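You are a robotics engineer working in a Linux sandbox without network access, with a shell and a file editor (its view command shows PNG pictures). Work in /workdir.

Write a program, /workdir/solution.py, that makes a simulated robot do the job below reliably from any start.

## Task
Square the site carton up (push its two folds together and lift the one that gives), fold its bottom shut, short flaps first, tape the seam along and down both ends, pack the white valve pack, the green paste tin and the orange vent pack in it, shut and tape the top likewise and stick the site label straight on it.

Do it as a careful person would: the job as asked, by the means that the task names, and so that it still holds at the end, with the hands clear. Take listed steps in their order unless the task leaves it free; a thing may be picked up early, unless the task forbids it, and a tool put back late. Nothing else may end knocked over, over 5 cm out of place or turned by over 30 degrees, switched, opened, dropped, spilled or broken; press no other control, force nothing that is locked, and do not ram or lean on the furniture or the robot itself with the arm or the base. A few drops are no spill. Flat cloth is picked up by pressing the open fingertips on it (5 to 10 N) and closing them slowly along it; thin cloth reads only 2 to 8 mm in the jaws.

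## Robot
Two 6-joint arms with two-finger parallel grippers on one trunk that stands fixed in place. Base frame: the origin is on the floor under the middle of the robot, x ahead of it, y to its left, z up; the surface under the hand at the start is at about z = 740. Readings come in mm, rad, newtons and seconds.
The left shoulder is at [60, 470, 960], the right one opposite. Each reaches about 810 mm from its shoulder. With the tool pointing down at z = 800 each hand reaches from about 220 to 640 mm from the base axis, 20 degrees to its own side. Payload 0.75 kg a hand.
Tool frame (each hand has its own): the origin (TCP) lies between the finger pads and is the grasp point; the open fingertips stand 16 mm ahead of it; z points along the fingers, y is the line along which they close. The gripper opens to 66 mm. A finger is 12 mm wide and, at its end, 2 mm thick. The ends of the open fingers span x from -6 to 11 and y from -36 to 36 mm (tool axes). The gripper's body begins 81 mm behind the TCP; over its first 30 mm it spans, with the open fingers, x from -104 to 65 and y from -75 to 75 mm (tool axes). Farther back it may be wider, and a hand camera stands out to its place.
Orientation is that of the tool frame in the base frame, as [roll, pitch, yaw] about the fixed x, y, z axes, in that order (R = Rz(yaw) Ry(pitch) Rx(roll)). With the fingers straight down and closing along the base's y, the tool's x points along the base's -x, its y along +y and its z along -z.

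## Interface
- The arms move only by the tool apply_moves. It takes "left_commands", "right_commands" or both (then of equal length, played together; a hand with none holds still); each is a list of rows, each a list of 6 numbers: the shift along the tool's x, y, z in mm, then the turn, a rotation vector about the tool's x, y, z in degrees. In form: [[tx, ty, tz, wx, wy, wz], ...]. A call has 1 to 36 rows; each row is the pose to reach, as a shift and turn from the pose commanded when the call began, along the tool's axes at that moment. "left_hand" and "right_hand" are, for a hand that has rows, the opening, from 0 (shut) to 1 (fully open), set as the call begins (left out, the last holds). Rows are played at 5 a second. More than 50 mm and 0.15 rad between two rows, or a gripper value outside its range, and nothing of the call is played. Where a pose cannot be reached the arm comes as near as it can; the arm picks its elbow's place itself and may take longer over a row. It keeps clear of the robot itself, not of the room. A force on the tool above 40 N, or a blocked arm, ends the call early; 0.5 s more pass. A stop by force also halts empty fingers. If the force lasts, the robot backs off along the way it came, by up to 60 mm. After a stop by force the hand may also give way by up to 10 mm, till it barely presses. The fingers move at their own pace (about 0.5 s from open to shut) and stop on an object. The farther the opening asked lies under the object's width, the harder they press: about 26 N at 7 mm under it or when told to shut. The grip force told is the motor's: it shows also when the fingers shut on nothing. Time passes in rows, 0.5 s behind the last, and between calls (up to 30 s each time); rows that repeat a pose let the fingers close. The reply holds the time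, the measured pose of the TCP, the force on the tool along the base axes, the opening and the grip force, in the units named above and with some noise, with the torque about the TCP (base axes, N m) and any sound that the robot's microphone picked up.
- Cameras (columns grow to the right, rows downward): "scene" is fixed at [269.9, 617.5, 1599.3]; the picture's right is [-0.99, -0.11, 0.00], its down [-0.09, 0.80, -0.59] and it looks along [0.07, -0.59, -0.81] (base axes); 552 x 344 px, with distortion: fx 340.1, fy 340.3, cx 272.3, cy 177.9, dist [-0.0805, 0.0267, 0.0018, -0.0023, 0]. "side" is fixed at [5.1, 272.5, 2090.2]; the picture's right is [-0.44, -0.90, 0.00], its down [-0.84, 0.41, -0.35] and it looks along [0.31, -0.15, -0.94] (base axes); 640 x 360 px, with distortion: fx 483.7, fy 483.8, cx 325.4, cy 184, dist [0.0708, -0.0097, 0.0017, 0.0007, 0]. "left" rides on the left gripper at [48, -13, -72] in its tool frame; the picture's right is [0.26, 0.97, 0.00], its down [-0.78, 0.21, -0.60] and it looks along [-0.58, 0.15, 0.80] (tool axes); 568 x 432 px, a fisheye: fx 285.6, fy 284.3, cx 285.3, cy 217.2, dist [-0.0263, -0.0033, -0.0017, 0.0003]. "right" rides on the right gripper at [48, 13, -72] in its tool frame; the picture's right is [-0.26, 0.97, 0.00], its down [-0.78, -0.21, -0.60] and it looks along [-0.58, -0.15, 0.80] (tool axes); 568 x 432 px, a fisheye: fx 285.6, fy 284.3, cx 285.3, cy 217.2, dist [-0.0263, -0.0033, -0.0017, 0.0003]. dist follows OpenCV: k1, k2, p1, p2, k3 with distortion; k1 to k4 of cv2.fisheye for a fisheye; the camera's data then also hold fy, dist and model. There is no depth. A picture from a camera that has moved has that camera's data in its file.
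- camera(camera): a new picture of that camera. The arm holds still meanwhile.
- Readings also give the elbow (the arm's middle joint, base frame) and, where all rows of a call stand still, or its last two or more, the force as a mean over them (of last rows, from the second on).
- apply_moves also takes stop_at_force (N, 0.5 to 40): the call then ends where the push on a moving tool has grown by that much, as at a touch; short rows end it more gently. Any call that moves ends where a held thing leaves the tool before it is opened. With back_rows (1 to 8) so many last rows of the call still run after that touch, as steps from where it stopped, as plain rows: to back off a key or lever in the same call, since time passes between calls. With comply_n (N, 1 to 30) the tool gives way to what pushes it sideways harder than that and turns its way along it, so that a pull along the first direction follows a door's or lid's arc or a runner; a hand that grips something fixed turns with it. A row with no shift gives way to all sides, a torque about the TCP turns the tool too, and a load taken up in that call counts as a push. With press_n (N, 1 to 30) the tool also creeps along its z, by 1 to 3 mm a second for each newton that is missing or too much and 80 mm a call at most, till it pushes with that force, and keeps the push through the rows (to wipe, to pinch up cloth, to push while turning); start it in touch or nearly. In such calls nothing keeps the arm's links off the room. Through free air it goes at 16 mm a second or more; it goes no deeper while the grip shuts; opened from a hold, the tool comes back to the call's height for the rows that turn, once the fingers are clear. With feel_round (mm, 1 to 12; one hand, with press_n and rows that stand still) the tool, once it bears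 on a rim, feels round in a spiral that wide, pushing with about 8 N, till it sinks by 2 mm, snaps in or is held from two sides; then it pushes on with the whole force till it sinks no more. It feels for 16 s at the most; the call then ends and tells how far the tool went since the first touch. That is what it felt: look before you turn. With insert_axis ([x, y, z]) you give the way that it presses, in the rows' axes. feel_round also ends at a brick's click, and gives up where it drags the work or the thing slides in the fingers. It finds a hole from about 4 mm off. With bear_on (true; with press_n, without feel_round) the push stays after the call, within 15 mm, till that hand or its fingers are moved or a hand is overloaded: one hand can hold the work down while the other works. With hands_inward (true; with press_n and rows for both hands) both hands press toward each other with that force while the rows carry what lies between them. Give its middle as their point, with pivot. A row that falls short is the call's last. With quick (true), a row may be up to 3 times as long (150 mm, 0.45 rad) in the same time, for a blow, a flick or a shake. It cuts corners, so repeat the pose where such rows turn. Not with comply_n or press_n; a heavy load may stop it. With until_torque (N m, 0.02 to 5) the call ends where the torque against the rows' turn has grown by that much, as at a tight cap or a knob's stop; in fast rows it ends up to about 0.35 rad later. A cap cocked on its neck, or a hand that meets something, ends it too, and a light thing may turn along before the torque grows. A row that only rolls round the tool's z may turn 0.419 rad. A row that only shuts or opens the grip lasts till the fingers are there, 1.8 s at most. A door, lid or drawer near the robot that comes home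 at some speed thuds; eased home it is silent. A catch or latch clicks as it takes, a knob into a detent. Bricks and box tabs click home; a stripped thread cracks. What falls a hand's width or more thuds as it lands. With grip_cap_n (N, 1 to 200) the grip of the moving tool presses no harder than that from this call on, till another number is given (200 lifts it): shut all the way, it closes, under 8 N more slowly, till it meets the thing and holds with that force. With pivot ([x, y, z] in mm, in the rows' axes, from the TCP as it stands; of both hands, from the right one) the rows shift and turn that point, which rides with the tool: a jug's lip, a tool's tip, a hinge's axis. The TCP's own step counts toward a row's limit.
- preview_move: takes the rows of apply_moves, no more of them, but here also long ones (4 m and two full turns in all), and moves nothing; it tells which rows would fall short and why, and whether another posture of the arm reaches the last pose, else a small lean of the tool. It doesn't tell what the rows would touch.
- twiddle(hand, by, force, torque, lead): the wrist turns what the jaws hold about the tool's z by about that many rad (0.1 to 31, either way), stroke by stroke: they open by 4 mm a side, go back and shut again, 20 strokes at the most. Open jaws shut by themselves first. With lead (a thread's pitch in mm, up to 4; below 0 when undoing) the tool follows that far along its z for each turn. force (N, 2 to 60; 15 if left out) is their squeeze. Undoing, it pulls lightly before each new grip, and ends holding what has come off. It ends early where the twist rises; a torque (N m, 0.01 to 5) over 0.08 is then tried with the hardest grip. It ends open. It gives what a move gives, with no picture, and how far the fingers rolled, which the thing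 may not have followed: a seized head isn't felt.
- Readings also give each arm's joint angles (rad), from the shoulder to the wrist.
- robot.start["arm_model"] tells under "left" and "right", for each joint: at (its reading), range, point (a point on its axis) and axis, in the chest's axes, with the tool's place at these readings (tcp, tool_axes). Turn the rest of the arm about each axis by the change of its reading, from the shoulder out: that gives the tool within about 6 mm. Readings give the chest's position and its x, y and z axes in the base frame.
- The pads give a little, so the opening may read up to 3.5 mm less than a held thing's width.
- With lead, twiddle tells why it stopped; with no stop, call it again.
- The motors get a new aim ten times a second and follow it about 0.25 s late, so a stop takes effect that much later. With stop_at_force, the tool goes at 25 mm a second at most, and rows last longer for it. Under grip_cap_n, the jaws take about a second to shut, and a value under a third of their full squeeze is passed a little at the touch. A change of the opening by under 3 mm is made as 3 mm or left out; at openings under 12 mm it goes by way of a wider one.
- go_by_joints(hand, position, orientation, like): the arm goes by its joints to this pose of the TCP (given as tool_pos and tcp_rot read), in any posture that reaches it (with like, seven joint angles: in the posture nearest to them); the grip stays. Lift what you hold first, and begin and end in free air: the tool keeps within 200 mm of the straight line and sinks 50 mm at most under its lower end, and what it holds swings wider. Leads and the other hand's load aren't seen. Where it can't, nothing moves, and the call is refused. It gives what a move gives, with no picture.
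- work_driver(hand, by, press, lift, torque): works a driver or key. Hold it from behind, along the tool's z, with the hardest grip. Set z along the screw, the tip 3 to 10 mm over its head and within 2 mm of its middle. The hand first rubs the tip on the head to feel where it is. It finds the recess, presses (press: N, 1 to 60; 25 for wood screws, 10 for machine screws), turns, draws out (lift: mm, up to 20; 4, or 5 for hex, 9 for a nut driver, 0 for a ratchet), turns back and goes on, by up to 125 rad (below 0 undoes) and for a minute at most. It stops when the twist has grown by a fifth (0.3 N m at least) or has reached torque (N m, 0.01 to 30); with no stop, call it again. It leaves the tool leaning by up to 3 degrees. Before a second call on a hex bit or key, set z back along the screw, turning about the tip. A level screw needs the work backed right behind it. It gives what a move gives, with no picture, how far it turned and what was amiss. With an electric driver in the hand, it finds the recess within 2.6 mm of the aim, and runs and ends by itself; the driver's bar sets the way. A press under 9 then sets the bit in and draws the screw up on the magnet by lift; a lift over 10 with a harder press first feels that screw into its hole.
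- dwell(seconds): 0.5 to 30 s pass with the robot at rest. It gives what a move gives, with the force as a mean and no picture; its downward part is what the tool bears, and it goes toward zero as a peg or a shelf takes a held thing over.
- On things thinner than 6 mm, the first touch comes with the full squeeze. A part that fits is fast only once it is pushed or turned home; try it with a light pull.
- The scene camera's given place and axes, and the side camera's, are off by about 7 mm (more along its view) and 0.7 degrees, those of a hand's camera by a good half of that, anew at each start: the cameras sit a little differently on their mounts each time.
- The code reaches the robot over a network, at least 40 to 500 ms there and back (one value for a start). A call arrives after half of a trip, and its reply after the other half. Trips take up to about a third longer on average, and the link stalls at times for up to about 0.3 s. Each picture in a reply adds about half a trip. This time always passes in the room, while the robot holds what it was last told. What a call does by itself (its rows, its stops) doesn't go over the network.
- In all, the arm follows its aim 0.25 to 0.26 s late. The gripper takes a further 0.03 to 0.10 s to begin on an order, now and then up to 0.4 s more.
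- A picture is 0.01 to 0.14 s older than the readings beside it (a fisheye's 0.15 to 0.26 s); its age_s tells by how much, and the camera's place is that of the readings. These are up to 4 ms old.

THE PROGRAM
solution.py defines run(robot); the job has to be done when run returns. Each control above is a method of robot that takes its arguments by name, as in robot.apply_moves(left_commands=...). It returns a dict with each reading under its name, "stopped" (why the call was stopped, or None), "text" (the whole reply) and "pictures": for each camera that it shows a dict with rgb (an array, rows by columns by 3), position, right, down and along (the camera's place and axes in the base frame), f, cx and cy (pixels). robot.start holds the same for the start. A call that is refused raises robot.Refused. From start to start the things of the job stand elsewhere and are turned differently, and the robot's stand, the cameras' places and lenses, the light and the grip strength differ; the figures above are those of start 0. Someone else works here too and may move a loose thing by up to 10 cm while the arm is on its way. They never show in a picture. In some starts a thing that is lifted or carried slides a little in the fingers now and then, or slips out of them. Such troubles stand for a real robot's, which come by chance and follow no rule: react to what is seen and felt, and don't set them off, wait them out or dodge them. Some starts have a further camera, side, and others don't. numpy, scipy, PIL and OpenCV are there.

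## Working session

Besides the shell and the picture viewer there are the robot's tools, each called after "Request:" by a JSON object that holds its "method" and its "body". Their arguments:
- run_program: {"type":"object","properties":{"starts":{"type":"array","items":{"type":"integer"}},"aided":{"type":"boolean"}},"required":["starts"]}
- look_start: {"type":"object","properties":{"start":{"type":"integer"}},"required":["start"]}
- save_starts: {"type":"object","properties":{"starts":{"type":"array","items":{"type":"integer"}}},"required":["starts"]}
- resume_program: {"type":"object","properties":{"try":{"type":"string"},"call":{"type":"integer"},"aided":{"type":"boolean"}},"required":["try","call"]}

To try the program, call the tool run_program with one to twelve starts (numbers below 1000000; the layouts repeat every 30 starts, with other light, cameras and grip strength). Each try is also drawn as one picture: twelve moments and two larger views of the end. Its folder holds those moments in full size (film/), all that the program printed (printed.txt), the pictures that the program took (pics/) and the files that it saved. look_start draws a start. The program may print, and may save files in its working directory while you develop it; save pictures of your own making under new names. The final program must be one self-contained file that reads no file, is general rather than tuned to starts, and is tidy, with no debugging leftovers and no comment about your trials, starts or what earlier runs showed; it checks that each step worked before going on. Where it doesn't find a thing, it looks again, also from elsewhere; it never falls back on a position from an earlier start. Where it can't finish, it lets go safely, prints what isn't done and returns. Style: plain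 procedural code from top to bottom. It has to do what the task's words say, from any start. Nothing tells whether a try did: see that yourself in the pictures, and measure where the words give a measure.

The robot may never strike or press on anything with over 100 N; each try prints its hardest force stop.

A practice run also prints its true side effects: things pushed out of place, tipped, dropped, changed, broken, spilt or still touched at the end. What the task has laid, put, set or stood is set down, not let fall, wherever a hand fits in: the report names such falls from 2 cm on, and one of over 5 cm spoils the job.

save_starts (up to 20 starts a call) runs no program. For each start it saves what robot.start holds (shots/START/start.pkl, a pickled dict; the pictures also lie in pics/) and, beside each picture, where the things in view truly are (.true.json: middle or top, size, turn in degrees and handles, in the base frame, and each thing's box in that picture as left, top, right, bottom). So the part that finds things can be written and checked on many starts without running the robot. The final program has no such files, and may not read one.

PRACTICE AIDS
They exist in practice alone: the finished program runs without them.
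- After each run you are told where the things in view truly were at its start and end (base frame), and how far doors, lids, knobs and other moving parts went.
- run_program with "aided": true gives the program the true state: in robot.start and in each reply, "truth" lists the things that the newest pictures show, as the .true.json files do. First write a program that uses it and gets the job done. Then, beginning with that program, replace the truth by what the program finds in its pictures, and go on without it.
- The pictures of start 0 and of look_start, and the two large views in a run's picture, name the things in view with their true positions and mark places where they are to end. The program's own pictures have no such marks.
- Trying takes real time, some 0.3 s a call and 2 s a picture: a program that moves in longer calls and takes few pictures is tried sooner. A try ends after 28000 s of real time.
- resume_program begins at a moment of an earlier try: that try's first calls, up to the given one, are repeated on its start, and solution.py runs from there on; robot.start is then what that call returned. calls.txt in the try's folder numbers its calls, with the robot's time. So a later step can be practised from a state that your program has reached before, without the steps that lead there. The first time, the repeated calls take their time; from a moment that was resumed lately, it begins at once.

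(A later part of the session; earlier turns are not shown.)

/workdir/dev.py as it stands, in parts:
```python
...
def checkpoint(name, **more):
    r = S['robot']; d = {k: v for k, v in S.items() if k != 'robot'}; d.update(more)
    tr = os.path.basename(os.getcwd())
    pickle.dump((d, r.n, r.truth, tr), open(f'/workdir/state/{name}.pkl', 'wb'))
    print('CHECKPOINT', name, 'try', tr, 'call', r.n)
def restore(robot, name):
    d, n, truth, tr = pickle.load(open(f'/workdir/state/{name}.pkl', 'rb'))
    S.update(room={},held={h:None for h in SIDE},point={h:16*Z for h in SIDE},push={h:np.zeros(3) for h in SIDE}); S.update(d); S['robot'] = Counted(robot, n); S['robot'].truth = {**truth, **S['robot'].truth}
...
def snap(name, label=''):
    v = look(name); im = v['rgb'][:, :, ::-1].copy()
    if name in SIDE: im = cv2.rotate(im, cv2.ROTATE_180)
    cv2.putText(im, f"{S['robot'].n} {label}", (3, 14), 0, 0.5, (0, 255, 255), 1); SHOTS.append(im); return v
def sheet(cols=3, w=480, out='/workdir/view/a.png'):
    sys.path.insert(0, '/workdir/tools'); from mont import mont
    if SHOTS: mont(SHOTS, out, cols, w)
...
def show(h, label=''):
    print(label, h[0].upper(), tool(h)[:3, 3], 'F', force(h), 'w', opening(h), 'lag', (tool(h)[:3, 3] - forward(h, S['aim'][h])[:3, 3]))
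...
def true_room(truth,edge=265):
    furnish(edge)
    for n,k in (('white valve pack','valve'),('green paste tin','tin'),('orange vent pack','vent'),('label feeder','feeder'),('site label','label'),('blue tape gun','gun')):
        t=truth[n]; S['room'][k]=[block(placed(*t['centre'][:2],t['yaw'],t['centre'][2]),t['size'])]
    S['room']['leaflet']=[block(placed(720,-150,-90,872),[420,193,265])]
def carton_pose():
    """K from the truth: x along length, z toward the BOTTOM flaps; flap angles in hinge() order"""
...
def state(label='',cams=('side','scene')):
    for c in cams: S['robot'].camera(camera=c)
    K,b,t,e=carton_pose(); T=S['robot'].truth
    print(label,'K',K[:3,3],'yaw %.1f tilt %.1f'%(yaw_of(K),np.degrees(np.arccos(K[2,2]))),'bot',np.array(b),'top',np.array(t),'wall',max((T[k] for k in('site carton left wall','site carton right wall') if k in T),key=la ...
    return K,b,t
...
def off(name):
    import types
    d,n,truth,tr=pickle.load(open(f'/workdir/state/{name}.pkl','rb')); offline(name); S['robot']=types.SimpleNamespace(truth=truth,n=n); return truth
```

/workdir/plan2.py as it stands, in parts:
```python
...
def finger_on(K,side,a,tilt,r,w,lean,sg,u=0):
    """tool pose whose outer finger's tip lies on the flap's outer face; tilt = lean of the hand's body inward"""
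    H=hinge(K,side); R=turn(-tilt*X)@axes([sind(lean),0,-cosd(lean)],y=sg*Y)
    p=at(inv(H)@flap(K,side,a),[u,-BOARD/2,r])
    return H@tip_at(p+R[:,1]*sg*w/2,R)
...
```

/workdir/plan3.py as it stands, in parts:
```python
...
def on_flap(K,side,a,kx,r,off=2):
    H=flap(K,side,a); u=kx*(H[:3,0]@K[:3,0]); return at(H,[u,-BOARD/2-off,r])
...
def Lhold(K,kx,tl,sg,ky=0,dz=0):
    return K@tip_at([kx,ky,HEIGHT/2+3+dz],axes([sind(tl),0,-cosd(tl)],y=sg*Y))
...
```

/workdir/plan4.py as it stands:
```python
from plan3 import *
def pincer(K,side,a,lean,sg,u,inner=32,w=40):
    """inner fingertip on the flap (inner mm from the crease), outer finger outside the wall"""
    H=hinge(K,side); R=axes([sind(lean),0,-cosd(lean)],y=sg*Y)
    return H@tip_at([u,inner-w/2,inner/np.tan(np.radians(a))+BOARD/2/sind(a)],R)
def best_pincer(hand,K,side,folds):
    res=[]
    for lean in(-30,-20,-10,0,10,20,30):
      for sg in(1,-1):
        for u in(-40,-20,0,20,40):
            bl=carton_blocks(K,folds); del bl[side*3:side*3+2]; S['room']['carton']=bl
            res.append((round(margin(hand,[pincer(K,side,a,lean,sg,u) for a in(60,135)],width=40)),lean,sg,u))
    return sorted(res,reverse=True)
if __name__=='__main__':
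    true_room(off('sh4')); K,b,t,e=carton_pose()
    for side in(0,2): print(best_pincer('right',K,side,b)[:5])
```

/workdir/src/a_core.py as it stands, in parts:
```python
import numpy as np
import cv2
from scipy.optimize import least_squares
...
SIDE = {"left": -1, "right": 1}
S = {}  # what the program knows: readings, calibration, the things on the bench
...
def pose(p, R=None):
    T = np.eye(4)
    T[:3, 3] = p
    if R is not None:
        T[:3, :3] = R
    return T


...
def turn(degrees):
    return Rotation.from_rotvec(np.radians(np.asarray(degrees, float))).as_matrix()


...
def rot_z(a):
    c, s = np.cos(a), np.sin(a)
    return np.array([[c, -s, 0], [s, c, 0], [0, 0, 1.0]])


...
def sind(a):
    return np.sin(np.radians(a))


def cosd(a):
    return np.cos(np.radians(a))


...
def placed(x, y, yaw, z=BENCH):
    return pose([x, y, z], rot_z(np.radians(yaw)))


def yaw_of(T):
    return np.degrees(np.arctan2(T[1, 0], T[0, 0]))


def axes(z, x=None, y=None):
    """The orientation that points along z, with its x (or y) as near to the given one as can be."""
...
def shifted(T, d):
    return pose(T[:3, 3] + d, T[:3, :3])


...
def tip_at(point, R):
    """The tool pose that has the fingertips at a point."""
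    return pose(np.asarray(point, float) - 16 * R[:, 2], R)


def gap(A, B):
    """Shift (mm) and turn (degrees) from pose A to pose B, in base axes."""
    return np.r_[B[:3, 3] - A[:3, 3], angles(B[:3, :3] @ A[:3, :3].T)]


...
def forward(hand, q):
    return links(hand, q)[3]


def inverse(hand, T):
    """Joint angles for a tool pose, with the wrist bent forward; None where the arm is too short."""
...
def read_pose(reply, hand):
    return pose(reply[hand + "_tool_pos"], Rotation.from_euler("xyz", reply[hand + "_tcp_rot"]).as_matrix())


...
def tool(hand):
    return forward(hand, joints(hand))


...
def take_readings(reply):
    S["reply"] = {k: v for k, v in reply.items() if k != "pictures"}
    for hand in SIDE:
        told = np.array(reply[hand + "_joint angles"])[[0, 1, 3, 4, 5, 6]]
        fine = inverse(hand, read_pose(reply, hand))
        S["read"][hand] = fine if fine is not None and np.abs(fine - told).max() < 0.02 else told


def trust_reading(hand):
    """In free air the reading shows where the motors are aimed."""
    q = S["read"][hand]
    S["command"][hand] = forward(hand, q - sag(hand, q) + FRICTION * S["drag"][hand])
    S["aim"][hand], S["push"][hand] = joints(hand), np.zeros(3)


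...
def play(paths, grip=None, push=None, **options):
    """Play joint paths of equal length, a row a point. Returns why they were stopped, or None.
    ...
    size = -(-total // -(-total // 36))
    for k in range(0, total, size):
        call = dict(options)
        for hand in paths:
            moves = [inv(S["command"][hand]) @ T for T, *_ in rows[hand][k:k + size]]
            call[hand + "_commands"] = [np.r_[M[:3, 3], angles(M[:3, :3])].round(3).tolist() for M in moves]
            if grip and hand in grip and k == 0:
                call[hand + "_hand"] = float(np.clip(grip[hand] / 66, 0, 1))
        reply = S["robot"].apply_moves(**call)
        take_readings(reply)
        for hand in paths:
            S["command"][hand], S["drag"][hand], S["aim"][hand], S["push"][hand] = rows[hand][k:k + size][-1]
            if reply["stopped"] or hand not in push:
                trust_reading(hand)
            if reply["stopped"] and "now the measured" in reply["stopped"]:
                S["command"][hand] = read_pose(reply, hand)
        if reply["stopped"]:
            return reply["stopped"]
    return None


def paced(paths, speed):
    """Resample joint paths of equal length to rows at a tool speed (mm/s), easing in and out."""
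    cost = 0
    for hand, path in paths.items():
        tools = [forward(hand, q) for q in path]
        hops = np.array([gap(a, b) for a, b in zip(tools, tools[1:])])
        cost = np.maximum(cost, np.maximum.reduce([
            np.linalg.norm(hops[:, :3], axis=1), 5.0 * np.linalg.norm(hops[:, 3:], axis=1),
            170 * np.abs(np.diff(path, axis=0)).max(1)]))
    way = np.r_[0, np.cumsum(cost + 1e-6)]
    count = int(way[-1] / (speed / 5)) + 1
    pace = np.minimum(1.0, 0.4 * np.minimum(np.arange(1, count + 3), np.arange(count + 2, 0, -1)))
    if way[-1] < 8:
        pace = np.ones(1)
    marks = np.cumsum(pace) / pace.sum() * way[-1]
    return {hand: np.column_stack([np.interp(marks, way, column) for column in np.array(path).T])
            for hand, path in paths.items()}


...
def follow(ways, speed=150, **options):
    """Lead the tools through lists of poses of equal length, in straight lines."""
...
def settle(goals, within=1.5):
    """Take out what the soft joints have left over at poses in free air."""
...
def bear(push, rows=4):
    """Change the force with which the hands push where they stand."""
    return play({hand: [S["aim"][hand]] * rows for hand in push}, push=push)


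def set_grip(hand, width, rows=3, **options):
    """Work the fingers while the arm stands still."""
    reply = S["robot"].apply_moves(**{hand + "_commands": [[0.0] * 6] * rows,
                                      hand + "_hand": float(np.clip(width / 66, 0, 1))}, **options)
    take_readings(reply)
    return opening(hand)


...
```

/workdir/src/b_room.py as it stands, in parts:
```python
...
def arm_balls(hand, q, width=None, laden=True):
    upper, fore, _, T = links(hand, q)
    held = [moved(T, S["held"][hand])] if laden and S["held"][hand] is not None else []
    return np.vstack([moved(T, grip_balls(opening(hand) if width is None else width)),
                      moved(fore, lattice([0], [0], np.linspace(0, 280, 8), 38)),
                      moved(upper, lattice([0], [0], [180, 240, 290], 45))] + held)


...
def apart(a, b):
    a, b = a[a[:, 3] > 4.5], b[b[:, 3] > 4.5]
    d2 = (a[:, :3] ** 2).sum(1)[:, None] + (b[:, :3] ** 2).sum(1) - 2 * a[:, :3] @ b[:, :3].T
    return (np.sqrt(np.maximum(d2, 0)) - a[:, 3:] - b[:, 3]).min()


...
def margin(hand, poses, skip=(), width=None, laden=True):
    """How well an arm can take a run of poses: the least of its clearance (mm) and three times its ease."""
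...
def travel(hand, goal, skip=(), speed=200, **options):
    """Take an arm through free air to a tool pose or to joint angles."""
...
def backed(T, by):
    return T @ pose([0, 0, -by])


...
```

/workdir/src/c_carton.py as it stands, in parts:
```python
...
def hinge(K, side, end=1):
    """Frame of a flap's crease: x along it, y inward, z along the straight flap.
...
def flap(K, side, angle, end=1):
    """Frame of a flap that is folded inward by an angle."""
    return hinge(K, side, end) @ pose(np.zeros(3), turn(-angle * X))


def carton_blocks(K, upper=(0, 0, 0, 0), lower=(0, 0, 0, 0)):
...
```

View /workdir/runs/030_start4/film.png

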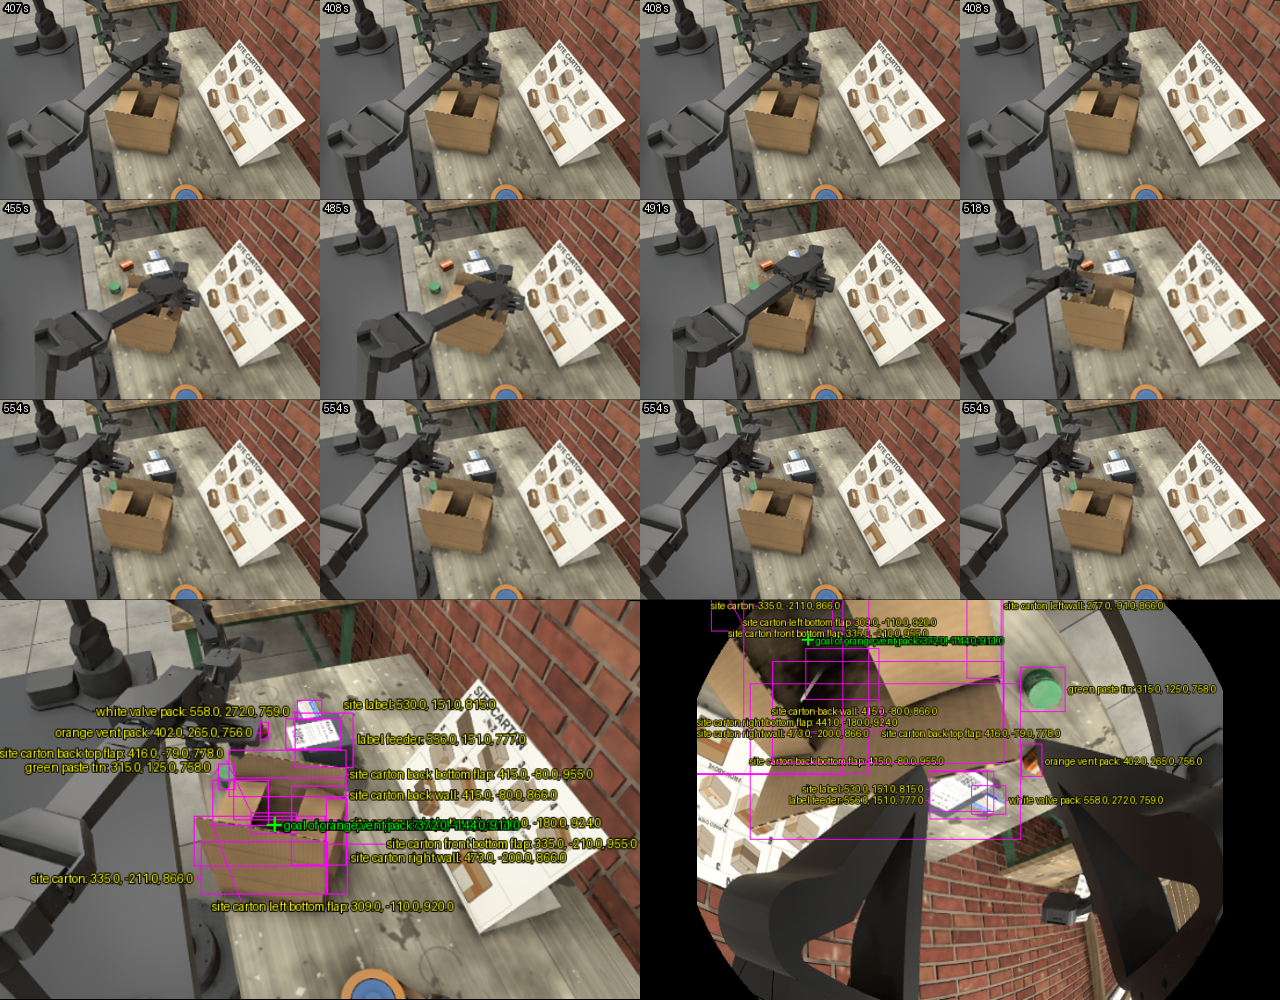

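```bash
cd /workdir
cat > plan5.py <<'E'
from plan4 import *
def straddle(K,side,kx,phi,p,w,lean,sg,h=-3):
    """inner fingertip p mm inside a long flap's crease, hand's body leaning inward by phi"""
    H=hinge(K,side); u=kx*(H[:3,0]@K[:3,0]); R=turn(-phi*X)@axes([sind(lean),0,-cosd(lean)],y=sg*Y)
    return H@tip_at(np.array([u,p,h])-R[:,1]*sg*w/2,R)
def S1_right(K,side,kx,lean,sg,top=45):
    st=[(straddle(K,side,kx,phi,p,w,lean,sg,h),w,a) for phi,p,w,h,a in((0,18,36,100,0),(0,18,36,-3,0),(top/2,12,30,-3,5),(top,3,20,-3,top-10))]
    u=kx*(hinge(K,side)[:3,0]@K[:3,0])
    st+=[(finger_on(K,side,a,tilt,r,w,lean,sg,u),w,a) for a,tilt,r,w in((36,36,30,10),(40,25,45,22),(55,10,55,36),(90,0,58,38))]
    return st
def step_margin(hand,K,steps,side,folds):
    m=[]
    for T,w,a in steps:
        f=list(folds); f[side]=a
        if a>=50: f[4-side]=90
        bl=carton_blocks(K,f); S['room']['carton']=[b for i,b in enumerate(bl) if i==(4-side)*3+1 and a<50]
        m.append(margin(hand,[T],width=w))
    return np.array(m)
def tips_best(hand,K,pts,width,blocks,tilts=(20,35,50,60,70),n=3):
    res=[]; S['room']['carton']=blocks
    for t in tilts:
      for az in range(-180,180,20):
        z=np.array([sind(t)*cosd(az),sind(t)*sind(az),-cosd(t)])
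        if margin(hand,[tip_at(pts[0],axes(z,x=Z))],skip=list(S['room']))<-100: continue
        for roll in range(0,360,30):
            R=axes(z,x=Z)@rot_z(np.radians(roll)); res.append((round(margin(hand,[K@tip_at(at(inv(K),p),K[:3,:3].T@R) for p in pts],width=width)),t,az,roll))
    return sorted(res,reverse=True)[:n]
if __name__=='__main__':
    true_room(off('sh4')); K0,b,t,e=carton_pose()
    for K in (K0,placed(390,-120,-35,866),placed(390,-120,-50,866),placed(390,-120,-20,866)):
        print(K[:3,3],yaw_of(K))
        for side in (3,1):
            res=[(step_margin('right',K,S1_right(K,side,58,lean,sg),side,[90,0,90,0]),lean,sg) for lean,sg in((6,1),(-6,1),(6,-1),(-6,-1))]
            print(' side',side,max(res,key=lambda r:r[0].min()))
        bl=carton_blocks(K,[90,0,90,0]); print(' L press',tips_best('left',K,[at(K,[-60,20,47+h]) for h in(0,30)],0,[bl[4],bl[10]]))
        print(' L back',tips_best('left',K,[on_flap(K,1,a,45,55) for a in(0,45,90)],0,[]))
E
python plan5.py
```

```text
[ 396.1 -156.3  866.4] -29.39720047137499
 side 3 (array([93.3, 79.3, 44.2, 21.3,  8.4, 12.3, 69.1, 84.5]), 6, 1)
 side 1 (array([-320. ,   28.4,   44.2,   21.3,    8.4,   12.3,   80.5,   75.5]), 6, 1)
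 L press [(34, 70, -20, 210), (32, 70, -20, 300), (31, 70, -20, 270)]
 L back [(53, 70, -80, 330), (53, 70, -80, 300), (53, 70, -80, 240)]
[ 390. -120.  866.] -35.0
 side 3 (array([88.6, 79.3, 44.2,  7.4,  8.4, 12.3, 59.3, 76.6]), 6, 1)
 side 1 (array([-320. ,   11.9,   44.2,   21.3,    8.4,   12.3,   76.7,   70.6]), 6, 1)
 L press [(29, 70, -20, 270), (29, 60, -20, 300), (28, 70, -20, 300)]
 L back [(63, 70, -80, 330), (63, 70, -80, 300), (63, 70, -80, 210)]
[ 390. -120.  866.] -50.0
 side 3 (array([93.1, 79.3, 44.2,  5.6,  8.4, 12.3, 64.5, 81.2]), 6, 1)
 side 1 (array([-320. ,   32.9,   44.2,   21.3,    8.4,   12.3,   87.1,   81.3]), 6, 1)
 L press [(35, 70, -40, 210), (33, 70, -40, 300), (32, 70, -40, 270)]
 L back [(59, 70, -80, 330), (59, 70, -80, 300), (59, 70, -80, 210)]
[ 390. -120.  866.] -20.0
 side 3 (array([81.7, 79.3, 44.2, 18.9,  8.4, 12.3, 55. , 72. ]), 6, 1)
 side 1 (array([-320. , -320. ,   44.2,   21.3,    8.4,   12.3,   65.2,   59.5]), 6, 1)
 L press [(31, 70, -20, 90), (30, 70, -20, 180), (26, 60, 0, 300)]
 L back [(66, 70, -80, 330), (66, 70, -80, 300), (66, 70, -80, 210)]
```

```bash
cd /workdir && cat > solution.py <<'E'
import sys; sys.path.insert(0,'/workdir')
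from plan5 import *
def run(robot):
    restore(robot,'sh4'); L,R='left','right'
    K,b,t=state('start'); S['room']['carton']=carton_blocks(K,b,t)
    st=S1_right(K,3,58,6,1)
    Lp=lambda h: K@tip_at([-58,10,49+h],axes([sind(55),0,-cosd(55)],y=-Y))
    travel(R,st[0][0],grip={R:36}); travel(L,Lp(45),grip={L:0}); settle({R:st[0][0],L:Lp(45)})
    follow({R:[st[1][0]],L:[Lp(-3)]},70); settle({R:st[1][0],L:Lp(-3)}); state('pressed',['side']); snap('scene')
    for T,w,a in st[2:4]:
        follow({R:[T]},60,grip={R:w}); K,b,t=state(f'tilt {a}',['side']); show(R)
    snap('scene'); S['room']['carton']=carton_blocks(K,b,t)
    Rl=axes([sind(62)*cosd(-85),sind(62)*sind(-85),-cosd(62)],x=Z); Lb=lambda a,off=3: tip_at(on_flap(K,1,a,40,55,off),Rl)
    follow({L:[backed(Lp(10),90)]},80); state('L out',['side']); travel(L,Lb(0,25)); follow({L:[Lb(0)]},50); state('L backs',['side'])
    st=S1_right(K,3,58,6,1)
    for (T,w,a),la in zip(st[4:],(12,35,65,90)):
        follow({R:[T],L:[Lb(la)]},50,grip={R:w}); state(f'R {a} L {la}',['side'])
    snap('scene'); bear({R:-6*Z}); show(R); show(L)
    follow({L:[backed(shifted(tool(L),20*Z),60)]},80); K,b,t=state('L off',['side']); S['room']['carton']=carton_blocks(K,b,t)
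    travel(L,Lhold(K,-60,40,-1,dz=25),grip={L:36}); follow({L:[Lhold(K,-60,40,-1)]},40); bear({L:-8*Z}); state('L across',['side']); show(L)
    follow({R:[shifted(tool(R),60*Z)]},60); K,b,t=state('R off'); snap('scene'); show(L)
    checkpoint('lg4')
    sheet(2,552)
E
```

```text
(no output)
```

Request:
{"method": "resume_program", "body": {"try": "028_start4", "call": 233, "aided": true}}

```text
start 4: the program crashed; ended at 447 s after 22 calls; force stops 0; side effects: site carton is still touched; site carton front bottom is still touched; site carton right bottom is still touched; picture: runs/031_start4/film.png
truly, at the start (base frame, mm): site carton middle [415.0, -75.0, 742.0], turned -90.0 degrees; white valve pack middle [558.0, 272.0, 759.0], turned -89.0 degrees; site carton inside top [370.0, -75.0, 818.0], turned -90.0 degrees; green paste tin middle [315.0, 92.0, 758.0], turned 2.0 degrees; orange vent pack middle [402.0, 265.0, 756.0], turned -163.0 degrees; site label middle [530.0, 150.0, 815.0], turned -90.0 degrees; label feeder middle [556.0, 150.0, 777.0], turned -90.0 degrees; site carton left bottom flap middle [330.0, -40.0, 748.0], turned to 0.0 degrees (shut 90.0, open 0.0); site carton front bottom flap middle [326.0, -75.0, 742.0], turned to 0.0 degrees (shut 90.0, open 0.0); site carton back bottom flap middle [326.0, -225.0, 751.0], turned to 0.0 degrees (shut 90.0, open 0.0); site carton left wall middle [415.0, -40.0, 748.0], turned to 2.0 degrees (shut 90.0, open 0.0); site carton right bottom flap middle [330.0, -260.0, 744.0], turned to -0.0 degrees (shut 90.0, open 0.0); site carton back wall middle [415.0, -225.0, 751.0], turned to 178.0 degrees (shut 90.0, open 0.0); site carton right wall middle [415.0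, -260.0, 744.0], turned to 2.0 degrees (shut 90.0, open 0.0); site carton left top flap middle [500.0, -40.0, 748.0], turned to 0.0 degrees (shut 90.0, open 0.0); site carton front top flap middle [504.0, -75.0, 742.0], turned to 0.0 degrees (shut 90.0, open 0.0)
truly, at the end (base frame, mm): site carton middle [359.0, -216.0, 866.0], turned -28.0 degrees; white valve pack middle [558.0, 272.0, 759.0], turned -89.0 degrees; site carton inside top [395.0, -148.0, 911.0], turned -28.0 degrees; green paste tin middle [315.0, 125.0, 758.0], turned 9.0 degrees; orange vent pack middle [402.0, 265.0, 756.0], turned -163.0 degrees; site label middle [530.0, 151.0, 815.0], turned -91.0 degrees; site carton front bottom flap middle [367.0, -201.0, 952.0], turned to 25.3 degrees (shut 90.0, open 0.0); site carton right bottom flap middle [464.0, -182.0, 915.0], turned to 87.2 degrees (shut 90.0, open 0.0); site carton right wall middle [497.0, -201.0, 866.0], turned to 87.5 degrees (shut 90.0, open 0.0); site carton left bottom flap middle [332.0, -116.0, 914.0], turned to 88.1 degrees (shut 90.0, open 0.0); site carton back bottom flap middle [437.0, -82.0, 955.0], turned to -1.5 degrees (shut 90.0, open 0.0); site carton front top flap middle [359.0, -215.0, 778.0], turned to 1.0 degrees (shut 90.0, open 0.0); site carton back wall middle [436.0, -83.0, 866.0], turned to 92.5 degrees (shut 90.0, open 0.0); site carton right top flap middle [496.0, -202.0, 781.0], turned to 0.4 degrees (shut 90.0, open 0.0); site carton left wall middle [299.0, -97.0, 866.0], turned to 87.5 degrees (shut 90.0, open 0.0); site carton back top flap middle [438.0, -79.0, 778.0], turned to -6.2 degrees (shut 90.0, open 0.0)
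truly, parts that move: site carton left bottom flap turns from 90 (shut) to 0 (open) degrees: 0 at the start, 0 to 100 on the way, 88.1 at the end; site carton front bottom flap turns from 90 (shut) to 0 (open) degrees: 0 at the start, 0 to 25.3 on the way, 25.3 at the end; site carton back bottom flap turns from 90 (shut) to 0 (open) degrees: 0 at the start, -1.5 to 0.6 on the way, -1.5 at the end; site carton left wall turns from 90 (shut) to 0 (open) degrees: 2 at the start, 2 to 87.7 on the way, 87.5 at the end; site carton right bottom flap turns from 90 (shut) to 0 (open) degrees: -0 at the start, -0 to 93 on the way, 87.2 at the end; site carton back wall turns from 90 (shut) to 0 (open) degrees: 178 at the start, 92.3 to 178 on the way, 92.5 at the end; site carton right wall turns from 90 (shut) to 0 (open) degrees: 2 at the start, 2 to 87.7 on the way, 87.5 at the end; site carton left top flap turns from 90 (shut) to 0 (open) degrees: 0 at the start, 0 to 12.1 on the way, 12 at the end
start K [ 396.1 -156.3  866.4] yaw -29.4 tilt 0.1 bot [74.1  0.6 73.1  0.6] top [ 0.4 -5.6 12.1  1.3] wall 87.5 err 3 
pressed K [ 395.5 -156.5  866.4] yaw -29.4 tilt 0.2 bot [91.6  0.6 99.2  0.6] top [ 0.4 -5.6 12.1  1.3] wall 87.5 err 3 
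tilt 5 K [ 397.3 -154.7  867.1] yaw -29.2 tilt 0.7 bot [ 90.5   0.6 100.    3.9] top [ 0.4 -4.8 12.1  1.3] wall 87.7 err 2 
 R [ 411.2 -247.8  937.9] F [-8.3 -8.2 -0.8] w 30.7 lag [0. 0. 0.]
tilt 35 K [ 397.5 -149.   866.4] yaw -28.7 tilt 0.3 bot [86.  -1.5 98.8 24.1] top [ 0.4 -6.5 12.1  2.2] wall 87.4 err 3 
 R [ 411.4 -241.4  937.6] F [-5.9 -6.1  6. ] w 21.1 lag [0. 0. 0.]
L out K [ 397.7 -149.1  866.4] yaw -28.5 tilt 0.1 bot [86.5 -1.5 88.1 24.8] top [ 0.4 -6.5 12.   2.2] wall 87.5 err 2 
  [call 255 stopped: stopped in row 5 (right hand): the held thing left the tool; the commanded pose is now the measured  ]
Traceback (most recent call last):
  File "solution.py", line 14, in run
    follow({L:[backed(Lp(10),90)]},80); state('L out',['side']); travel(L,Lb(0,25)); follow({L:[Lb(0)]},50); state('L backs',['side'])
                                                                 ~~~~~~^^^^^^^^^^^^
  File "/workdir/src/b_room.py", line 128, in travel
    raise Trouble(f"the {hand} arm was stopped on its way: {stopped}")
dev.Trouble: the left arm was stopped on its way: stopped in row 5 (right hand): the held thing left the tool; the commanded pose is now the measured one
```

```bash
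cd /workdir && tail -5 runs/031_start4/calls.txt | cut -c1-300
cat > solution.py <<'E'
import sys; sys.path.insert(0,'/workdir')
from dev import *
def run(robot):
    def p(l,r): print(l,r['left_tool_pos'],r['right_tool_pos'],r['stopped'])
    p('start',robot.start); print(robot.start['text'][:400])
    p('dwell',robot.dwell(seconds=2))
    p('still',robot.apply_moves(left_commands=[[0]*6]*4,right_commands=[[0]*6]*4))
    p('up5',robot.apply_moves(left_commands=[[0,0,-5,0,0,0]]*4))
E
```

```text
251 437.3 s camera
252 439.9 s apply_moves
253 440.1 s camera
254 444.8 s apply_moves
255 446.8 s apply_moves
```

Request:
{"method": "resume_program", "body": {"try": "031_start4", "call": 255, "aided": true}}

```text
start 4: the program ran to its end; ended at 453 s after 3 calls; force stops 0; side effects: site carton is still touched; site carton front bottom is still touched; site carton right bottom is still touched; picture: runs/032_start4/film.png
truly, at the start (base frame, mm): site carton middle [415.0, -75.0, 742.0], turned -90.0 degrees; white valve pack middle [558.0, 272.0, 759.0], turned -89.0 degrees; site carton inside top [370.0, -75.0, 818.0], turned -90.0 degrees; green paste tin middle [315.0, 92.0, 758.0], turned 2.0 degrees; orange vent pack middle [402.0, 265.0, 756.0], turned -163.0 degrees; site label middle [530.0, 150.0, 815.0], turned -90.0 degrees; label feeder middle [556.0, 150.0, 777.0], turned -90.0 degrees; site carton left bottom flap middle [330.0, -40.0, 748.0], turned to 0.0 degrees (shut 90.0, open 0.0); site carton front bottom flap middle [326.0, -75.0, 742.0], turned to 0.0 degrees (shut 90.0, open 0.0); site carton back bottom flap middle [326.0, -225.0, 751.0], turned to 0.0 degrees (shut 90.0, open 0.0); site carton left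 wall middle [415.0, -40.0, 748.0], turned to 2.0 degrees (shut 90.0, open 0.0); site carton right bottom flap middle [330.0, -260.0, 744.0], turned to -0.0 degrees (shut 90.0, open 0.0); site carton back wall middle [415.0, -225.0, 751.0], turned to 178.0 degrees (shut 90.0, open 0.0); site carton right wall middle [415.0, -260.0, 744.0], turned to 2.0 degrees (shut 90.0, open 0.0); site carton left top flap middle [500.0, -40.0, 748.0], turned to 0.0 degrees (shut 90.0, open 0.0); site carton front top flap middle [504.0, -75.0, 742.0], turned to 0.0 degrees (shut 90.0, open 0.0)
truly, at the end (base frame, mm): site carton middle [359.0, -216.0, 866.0], turned -28.0 degrees; white valve pack middle [558.0, 272.0, 759.0], turned -89.0 degrees; site carton inside top [395.0, -148.0, 911.0], turned -28.0 degrees; green paste tin middle [315.0, 125.0, 758.0], turned 9.0 degrees; orange vent pack middle [402.0, 265.0, 756.0], turned -163.0 degrees; site label middle [530.0, 151.0, 815.0], turned -91.0 degrees; site carton front bottom flap middle [367.0, -201.0, 952.0], turned to 25.3 degrees (shut 90.0, open 0.0); site carton right bottom flap middle [464.0, -182.0, 915.0], turned to 87.2 degrees (shut 90.0, open 0.0); site carton right wall middle [497.0, -201.0, 866.0], turned to 87.5 degrees (shut 90.0, open 0.0); site carton left bottom flap middle [332.0, -116.0, 914.0], turned to 88.1 degrees (shut 90.0, open 0.0); site carton back bottom flap middle [437.0, -82.0, 955.0], turned to -1.5 degrees (shut 90.0, open 0.0); site carton front top flap middle [359.0, -215.0, 778.0], turned to 1.0 degrees (shut 90.0, open 0.0); site carton back wall middle [436.0, -83.0, 866.0], turned to 92.5 degrees (shut 90.0, open 0.0); site carton right top flap middle [496.0, -202.0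, 781.0], turned to 0.4 degrees (shut 90.0, open 0.0); site carton left wall middle [299.0, -97.0, 866.0], turned to 87.5 degrees (shut 90.0, open 0.0); site carton back top flap middle [438.0, -79.0, 778.0], turned to -6.2 degrees (shut 90.0, open 0.0)
truly, parts that move: site carton left bottom flap turns from 90 (shut) to 0 (open) degrees: 0 at the start, 0 to 100 on the way, 88.1 at the end; site carton front bottom flap turns from 90 (shut) to 0 (open) degrees: 0 at the start, 0 to 25.3 on the way, 25.3 at the end; site carton back bottom flap turns from 90 (shut) to 0 (open) degrees: 0 at the start, -1.5 to 0.6 on the way, -1.5 at the end; site carton left wall turns from 90 (shut) to 0 (open) degrees: 2 at the start, 2 to 87.7 on the way, 87.5 at the end; site carton right bottom flap turns from 90 (shut) to 0 (open) degrees: -0 at the start, -0 to 93 on the way, 87.2 at the end; site carton back wall turns from 90 (shut) to 0 (open) degrees: 178 at the start, 92.3 to 178 on the way, 92.5 at the end; site carton right wall turns from 90 (shut) to 0 (open) degrees: 2 at the start, 2 to 87.7 on the way, 87.5 at the end; site carton left top flap turns from 90 (shut) to 0 (open) degrees: 0 at the start, 0 to 12.1 on the way, 12 at the end
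start [275.5, 0.6, 1269.1] [414.8, -235.1, 933.5] stopped in row 5 (right hand): the held thing left the tool; the commanded pose is now the measured one
clock: 446.8
left_tool_pos: [275.5, 0.6, 1269.1]
left_tcp_rot: [2.868, 0.995, 1.698]
left_force: [1.3, -3.1, 4.4]
left_moment: [0.17, 0.16, -0.04]
left_grip_width: 0.0
left_finger_force: 19.2
left_joint angles: [1.15, 0.035, 0.0, 1.138, -0.031, 0.949, -0.141]
left_elbow: [89.1, 406.1, 1258.2]
right_tool_pos: [414.8, -235.1, 933.5]
right_tcp_rot: [-2.382, 0.115, 2.726]
right_force: [4.5, 5.5, 3.7]

dwell [275.5, 0.6, 1269.1] [414.8, -235.1, 933.5] None
still [275.5, 0.6, 1269.1] [414.8, -235.1, 933.5] None
up5 [275.6, 0.8, 1268.8] [414.8, -235.1, 933.5] None
```

```bash
cd /workdir && python - <<'E'
from dev import *
off('sh4')
q=inverse('right',pose([414.8,-235.1,933.5],Rotation.from_euler('xyz',[-2.382,0.115,2.726]).as_matrix()))
print('true after stop',forward('right',q+S['offset']['right'])[:3,3],' before: [411.4 -241.4 937.6]; sag',forward('right',q-sag('right',q))[:3,3]-forward('right',q)[:3,3])
E
```

```text
true after stop [ 411.2 -241.7  936.2]  before: [411.4 -241.4 937.6]; sag [ 1.4  0.5 11. ]
```

```bash
cd /workdir && python - <<'E'
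s=open('src/a_core.py').read()
old=s[s.index("        reply = S[\"robot\"].apply_moves(**call)\n"):s.index("def paced(")]
new='''        reply = S["robot"].apply_moves(**call)
        take_readings(reply)
        stopped = reply["stopped"] or ""
        for hand in paths:
            S["command"][hand], S["drag"][hand], S["aim"][hand], S["push"][hand] = rows[hand][k:k + size][-1]
            if stopped or hand not in push:
                trust_reading(hand)
        if "now the measured" in stopped:
            S["command"] = {hand: read_pose(reply, hand) for hand in SIDE}
        if "held thing left" in stopped and all(S["held"][hand] is None for hand in SIDE if hand in stopped):
            done = min(k + int(re.search(r"row (\\d+)", stopped)[1]), total) - 1
            rest = {hand: [q for _, _, q, _ in rows[hand][done:]] if hand in paths
                    else [S["aim"][hand]] * (total - done) for hand in SIDE}
            return play(rest, push={**{h: S["push"][h] for h in SIDE if h not in paths}, **push}, **options)
        if stopped:
            return stopped
    return None


'''
s=s.replace(old,new).replace("import numpy as np\n","import re\n\nimport numpy as np\n",1)
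s=s.replace('''if hand in stopped):''','''if f"{hand} hand" in stopped):''')
open('src/a_core.py','w').write(s)
E
cat > solution.py <<'E'
import sys; sys.path.insert(0,'/workdir')
from plan5 import *
def run(robot):
    restore(robot,'sh4'); L,R='left','right'
    K,b,t=state('start'); S['room']['carton']=carton_blocks(K,b,t)
    st=S1_right(K,3,58,6,1)
    Lp=lambda h: K@tip_at([-58,10,49+h],axes([sind(55),0,-cosd(55)],y=-Y))
    travel(R,st[0][0],grip={R:36}); travel(L,Lp(45),grip={L:0}); settle({R:st[0][0],L:Lp(45)})
    follow({R:[st[1][0]],L:[Lp(-3)]},70); settle({R:st[1][0],L:Lp(-3)}); state('pressed',['side']); snap('scene')
    for T,w,a in st[2:4]:
        follow({R:[T]},60,grip={R:w}); K,b,t=state(f'tilt {a}',['side']); show(R)
    snap('scene'); S['room']['carton']=carton_blocks(K,b,t)
    Rl=axes([sind(62)*cosd(-85),sind(62)*sind(-85),-cosd(62)],x=Z); Lb=lambda a,off=3: tip_at(on_flap(K,1,a,40,55,off),Rl)
    follow({L:[backed(Lp(10),90)]},80); state('L out',['side']); travel(L,Lb(0,25)); show(R,'after stop'); show(L); follow({L:[Lb(0)]},50); state('L backs',['side'])
    st=S1_right(K,3,58,6,1)
    for (T,w,a),la in zip(st[4:],(12,35,65,90)):
        follow({R:[T],L:[Lb(la)]},50,grip={R:w}); state(f'R {a} L {la}',['side']); print('   off R',gap(T,tool(R))[:3],'L',gap(Lb(la),tool(L))[:3])
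    snap('scene'); bear({R:-6*Z}); show(R); show(L)
    follow({L:[backed(shifted(tool(L),20*Z),60)]},80); K,b,t=state('L off',['side']); S['room']['carton']=carton_blocks(K,b,t)
    travel(L,Lhold(K,-60,40,-1,dz=25),grip={L:36}); follow({L:[Lhold(K,-60,40,-1)]},40); bear({L:-8*Z}); state('L across',['side']); show(L)
    follow({R:[shifted(tool(R),60*Z)]},60); K,b,t=state('R off'); snap('scene'); show(L)
    checkpoint('lg4')
    sheet(2,552)
E
```

```text
(no output)
```

Request:
{"method": "resume_program", "body": {"try": "028_start4", "call": 233, "aided": true}}

```text
start 4: the program ran to its end; ended at 490 s after 47 calls; force stops 0; side effects: none; picture: runs/033_start4/film.png
truly, at the start (base frame, mm): site carton middle [415.0, -75.0, 742.0], turned -90.0 degrees; white valve pack middle [558.0, 272.0, 759.0], turned -89.0 degrees; site carton inside top [370.0, -75.0, 818.0], turned -90.0 degrees; green paste tin middle [315.0, 92.0, 758.0], turned 2.0 degrees; orange vent pack middle [402.0, 265.0, 756.0], turned -163.0 degrees; site label middle [530.0, 150.0, 815.0], turned -90.0 degrees; label feeder middle [556.0, 150.0, 777.0], turned -90.0 degrees; site carton left bottom flap middle [330.0, -40.0, 748.0], turned to 0.0 degrees (shut 90.0, open 0.0); site carton front bottom flap middle [326.0, -75.0, 742.0], turned to 0.0 degrees (shut 90.0, open 0.0); site carton back bottom flap middle [326.0, -225.0, 751.0], turned to 0.0 degrees (shut 90.0, open 0.0); site carton left wall middle [415.0, -40.0, 748.0], turned to 2.0 degrees (shut 90.0, open 0.0); site carton right bottom flap middle [330.0, -260.0, 744.0], turned to -0.0 degrees (shut 90.0, open 0.0); site carton back wall middle [415.0, -225.0, 751.0], turned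 to 178.0 degrees (shut 90.0, open 0.0); site carton right wall middle [415.0, -260.0, 744.0], turned to 2.0 degrees (shut 90.0, open 0.0); site carton left top flap middle [500.0, -40.0, 748.0], turned to 0.0 degrees (shut 90.0, open 0.0); site carton front top flap middle [504.0, -75.0, 742.0], turned to 0.0 degrees (shut 90.0, open 0.0)
truly, at the end (base frame, mm): site carton middle [421.0, -73.0, 742.0], turned -44.0 degrees; white valve pack middle [558.0, 272.0, 759.0], turned -89.0 degrees; site carton inside top [390.0, -105.0, 818.0], turned -44.0 degrees; green paste tin middle [315.0, 125.0, 758.0], turned 9.0 degrees; orange vent pack middle [402.0, 265.0, 756.0], turned -163.0 degrees; site label middle [530.0, 151.0, 815.0], turned -91.0 degrees; site carton back wall middle [422.0, -74.0, 895.0], turned to 90.5 degrees (shut 90.0, open 0.0); site carton back bottom flap middle [360.0, -138.0, 896.0], turned to -0.4 degrees (shut 90.0, open 0.0); site carton back top flap middle [484.0, -10.0, 898.0], turned to -4.5 degrees (shut 90.0, open 0.0); site carton left wall middle [341.0, 4.0, 819.0], turned to 89.5 degrees (shut 90.0, open 0.0); site carton left bottom flap middle [327.0, -63.0, 818.0], turned to 72.4 degrees (shut 90.0, open 0.0); site carton left top flap middle [405.0, 59.0, 819.0], turned to 12.1 degrees (shut 90.0, open 0.0); site carton right bottom flap middle [435.0, -168.0, 819.0], turned to 72.9 degrees (shut 90.0, open 0.0); site carton right wall middle [502.0, -151.0, 819.0], turned to 89.5 degrees (shut 90.0, open 0.0); site carton front bottom flap middle [360.0, -137.0, 747.0], turned to 7.6 degrees (shut 90.0, open 0.0); site carton right top flap middle [561.0, -90.0, 818.0], turned to 0.4 degrees (shut 90.0, open 0.0)
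truly, parts that move: site carton left bottom flap turns from 90 (shut) to 0 (open) degrees: 0 at the start, 0 to 99 on the way, 72.4 at the end; site carton front bottom flap turns from 90 (shut) to 0 (open) degrees: 0 at the start, 0 to 27.7 on the way, 7.6 at the end; site carton back bottom flap turns from 90 (shut) to 0 (open) degrees: 0 at the start, -2.5 to 9.6 on the way, -0.4 at the end; site carton left wall turns from 90 (shut) to 0 (open) degrees: 2 at the start, 2 to 89.9 on the way, 89.5 at the end; site carton right bottom flap turns from 90 (shut) to 0 (open) degrees: -0 at the start, -0 to 92.8 on the way, 72.9 at the end; site carton back wall turns from 90 (shut) to 0 (open) degrees: 178 at the start, 90.1 to 178 on the way, 90.5 at the end; site carton right wall turns from 90 (shut) to 0 (open) degrees: 2 at the start, 2 to 89.9 on the way, 89.5 at the end; site carton left top flap turns from 90 (shut) to 0 (open) degrees: 0 at the start, 0 to 12.1 on the way, 12.1 at the end
3] wall 88.0 err 2 
 R [ 410.7 -248.5  935.6] F [-7.8 -6.9  0. ] w 30.0 lag [0. 0. 0.]
tilt 35 K [ 398.2 -149.   868. ] yaw -28.7 tilt 1.5 bot [86.5 -2.4 97.8 22.8] top [ 0.4 -6.9 12.1  1.3] wall 87.3 err 2 
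 R [ 412.4 -240.8  940.8] F [-7.6 -6.8  6.8] w 20.7 lag [0. 0. 0.]
L out K [ 398.7 -148.7  866.9] yaw -28.4 tilt 0.4 bot [86.9 -1.5 95.7 23.7] top [ 0.4 -6.  12.1  1.3] wall 87.4 err 3 
after stop R [ 411.6 -241.5  936.8] F [-2.8 -2.8  3.5] w 21.5 lag [-0.8 -0.8 -4. ]
 L [480.4 -59.7 976.1] F [-9.9  7.2  0.3] w 0.0 lag [0. 0. 0.]
L backs K [ 398.9 -148.3  866.5] yaw -28.7 tilt 0.1 bot [87.  -1.5 90.1 24. ] top [ 0.4 -4.7 12.1  1.2] wall 87.4 err 3 
  [call 257 stopped: stopped in row 4 (right hand): the held thing left the tool; the commanded pose is now the measured  ]
  [call 258 stopped: stopped in row 3 (right hand): the held thing left the tool; the commanded pose is now the measured  ]
R 36 L 12 K [ 405.  -141.6  874.7] yaw -28.8 tilt 6.2 bot [78.2  5.8 86.2 21.2] top [ 0.4 -5.7 12.1  1.2] wall 88.4 err 2 
   off R [ 2.2 -3.8  8.7] L [18.9 12.6  5.6]
R 40 L 35 K [ 414.7 -138.2  872.4] yaw -30.5 tilt 4.3 bot [77.4  9.6 82.6 16.3] top [ 0.4 -5.6 12.1  1.2] wall 89.2 err 1 
   off R [  5.  -10.9  -2.3] L [34.7 24.9 14.8]
  [call 263 stopped: stopped in row 8 (left hand): the arm was blocked; the commanded pose is now the measured one ]
R 55 L 65 K [ 419.5 -141.   867.7] yaw -31.6 tilt 1.0 bot [77.4  1.7 77.9 12.8] top [ 0.4 -5.  12.1  1.2] wall 89.9 err 1 
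   off R [  0.5 -27.5  -0. ] L [53.8 41.  30.6]
  [call 265 stopped: stopped in row 12 (left hand): the arm was blocked; the commanded pose is now the measured one ]
R 90 L 90 K [ 443.8 -120.1  870.4] yaw -34.8 tilt 2.2 bot [77.9  6.5 78.1 13.3] top [ 0.3 -0.3 12.1 -1.7] wall 89.9 err 1 
   off R [ 13.4 -26.   34.8] L [80.8 52.5 51.8]
 R [ 461.9 -199.1  975. ] F [5.6 2.9 1.5] w 39.2 lag [-0.1  1.2  3.6]
 L [525.1 -80.6 982.7] F [11.8 -6.7  3.3] w 0.0 lag [1.1 0.8 0.3]
L off K [444.2 -59.  904.2] yaw -32.4 tilt 15.2 bot [77.1 -1.3 77.  12.2] top [ 0.3 -4.5 12.1 -1.4] wall 89.9 err 1 
L across K [421.6 -73.5 818.5] yaw -44.1 tilt 90.0 bot [72.9 -0.4 72.4  7.6] top [ 0.4 -4.5 12.1  1. ] wall 89.5 err 1 
 L [371.8 -34.3 955.4] F [-0.9  2.9  0.3] w 35.9 lag [ -0.5   2.1 -12.2]
R off K [421.6 -73.5 818.5] yaw -44.1 tilt 90.0 bot [72.9 -0.4 72.4  7.6] top [ 0.4 -4.5 12.1  1. ] wall 89.5 err 1 
 L [371.5 -34.1 955. ] F [-1.5  4.1  1. ] w 35.9 lag [ -0.8   2.4 -12.6]
CHECKPOINT lg4 try 033_start4 call 280
```

```bash
cd /workdir
cat > plan6.py <<'E'
from plan5 import *
def end_pinch(K,side,a,theta,sg,depth=30,r=55,back=0):
    """pinch on a long flap from beyond its -x end"""
    H=flap(K,side,a); s=np.sign(H[:3,0]@K[:3,0])
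    return backed(H@tip_at([s*(-108+depth),0,r],axes([s*cosd(theta),0,-sind(theta)],y=sg*Y)),back)
def wedge(K,h,ky=-3,lean=3,sg=1):
    return K@tip_at([0,ky,47+h],axes([0,sind(lean),-cosd(lean)],x=-Y))
if __name__=='__main__':
    true_room(off('sh4')); K,b,t,e=carton_pose(); bl=carton_blocks(K,[90,0,90,0]); S['room']['carton']=[bl[4],bl[10]]
    for ky in(-3,5,12):
      for lean in(0,5,10): print(ky,lean,why('right',[wedge(K,h,ky,lean) for h in(40,0,-25)],width=66))
    for theta in(0,15,30):
        for sg in(1,-1):
            W=[end_pinch(K,1,0,theta,sg,back=50)]+[end_pinch(K,1,a,theta,sg) for a in(0,35,70)]
            print(theta,sg,why('left',W,['carton'],30),[round(apart(arm_balls('left',inverse('left',w),4),arm_balls('right',inverse('right',wedge(K,-25)),66))) for w in W[1:3]],W[1][2,0].round(1))
E
python plan6.py
```

```text
-3 0 carton:45 carton:12 carton:6
-3 5 carton:38 carton:2 carton:-2
-3 10 carton:32 carton:-7 carton:-10
5 0 carton:49 carton:18 carton:8
5 5 carton:41 carton:9 carton:6
5 10 carton:33 carton:-1 carton:-2
12 0 carton:45 carton:24 carton:7
12 5 carton:44 carton:15 carton:13
12 10 carton:35 carton:6 carton:5
0 1 stand:23 stand:48 stand:61 stand:53 [69, 56] 1.0
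0 -1 stand:79 ease(q6,q3=100,q5=59):95 stand:84 stand:53 [69, 56] -1.0
15 1 stand:72 stand:69 stand:65 stand:53 [66, 46] 1.0
15 -1 stand:114 ease(q2,q3=98,q5=44):109 ease(q2,q3=85,q5=57):93 stand:53 [66, 46] -1.0
30 1 ease(q5,q3=97,q5=41):100 ease(q5,q3=90,q5=38):89 ease(q2,q3=70,q5=63):71 ease(q2,q3=53,q5=80):39 [62, 35] 0.9
30 -1 ease(q5,q3=97,q5=41):100 ease(q5,q3=90,q5=38):89 ease(q2,q3=70,q5=63):71 ease(q2,q3=53,q5=80):39 [62, 35] -0.9
```

```bash
cd /workdir && cat > solution.py <<'E'
import sys; sys.path.insert(0,'/workdir')
from plan6 import *
def run(robot):
    restore(robot,'sh4'); L,R='left','right'
    K,b,t=state('start'); S['room']['carton']=carton_blocks(K,b,t)
    E=lambda a,back=0: end_pinch(K,1,a,20,-1,back=back); W=lambda h: wedge(K,h,8,2)
    travel(R,W(50),grip={R:66}); travel(L,E(0,55),grip={L:36}); follow({L:[E(0)]},60); settle({R:W(50),L:E(0)}); print(set_grip(L,0,4)); state('pinched',['side'])
    for h in(10,-5,-15,-25):
        follow({R:[W(h)]},40); K2,b,t=state(f'wedge {h}',['side']); show(R)
        if min(b[0],b[2])>90: break
    snap('scene')
    if min(b[0],b[2])<85: sheet(2,552); return
    follow({L:[E(a) for a in(12,25,38)]},50); state('rolled 38',['side']); snap('scene')
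    set_grip(R,44); state('R closed',['side']); follow({R:[W(90)]},80)
    follow({L:[E(a) for a in(50,62)]},50); K2,b,t=state('rolled 62',['side']); S['room']['carton']=carton_blocks(K2,b,t); K=K2
    sg=max((1,-1),key=lambda sg:-finger_on(K,3,0,0,58,38,0,sg)[:3,0]@K[:3,0]); u=10*(hinge(K,3)[:3,0]@K[:3,0])
    F=lambda a: finger_on(K,3,a,0,58,38,0,sg,u); P=shifted(F(0),-16*K[:3,1])
    travel(R,shifted(P,45*Z),grip={R:38}); follow({R:[P]},60)
    for A in((0,15,30),(45,55,66)):
        follow({R:[F(a) for a in A]},50); state(f'R {A[-1]}',['side'])
    snap('scene'); set_grip(L,14); follow({L:[backed(tool(L),55)]},50); state('L out',['side'])
    follow({R:[F(78),F(90)]},40); bear({R:-6*Z}); K,b,t=state('R 90',['side']); S['room']['carton']=carton_blocks(K,b,t); show(R)
    travel(L,Lhold(K,-70,45,-1,dz=25),grip={L:36}); follow({L:[Lhold(K,-70,45,-1)]},40); bear({L:-8*Z}); state('L across',['side']); show(L)
    follow({R:[shifted(tool(R),60*Z)]},60); K,b,t=state('R off'); snap('scene'); show(L)
    checkpoint('lg4')
    sheet(2,552)
E
```

```text
(no output)
```

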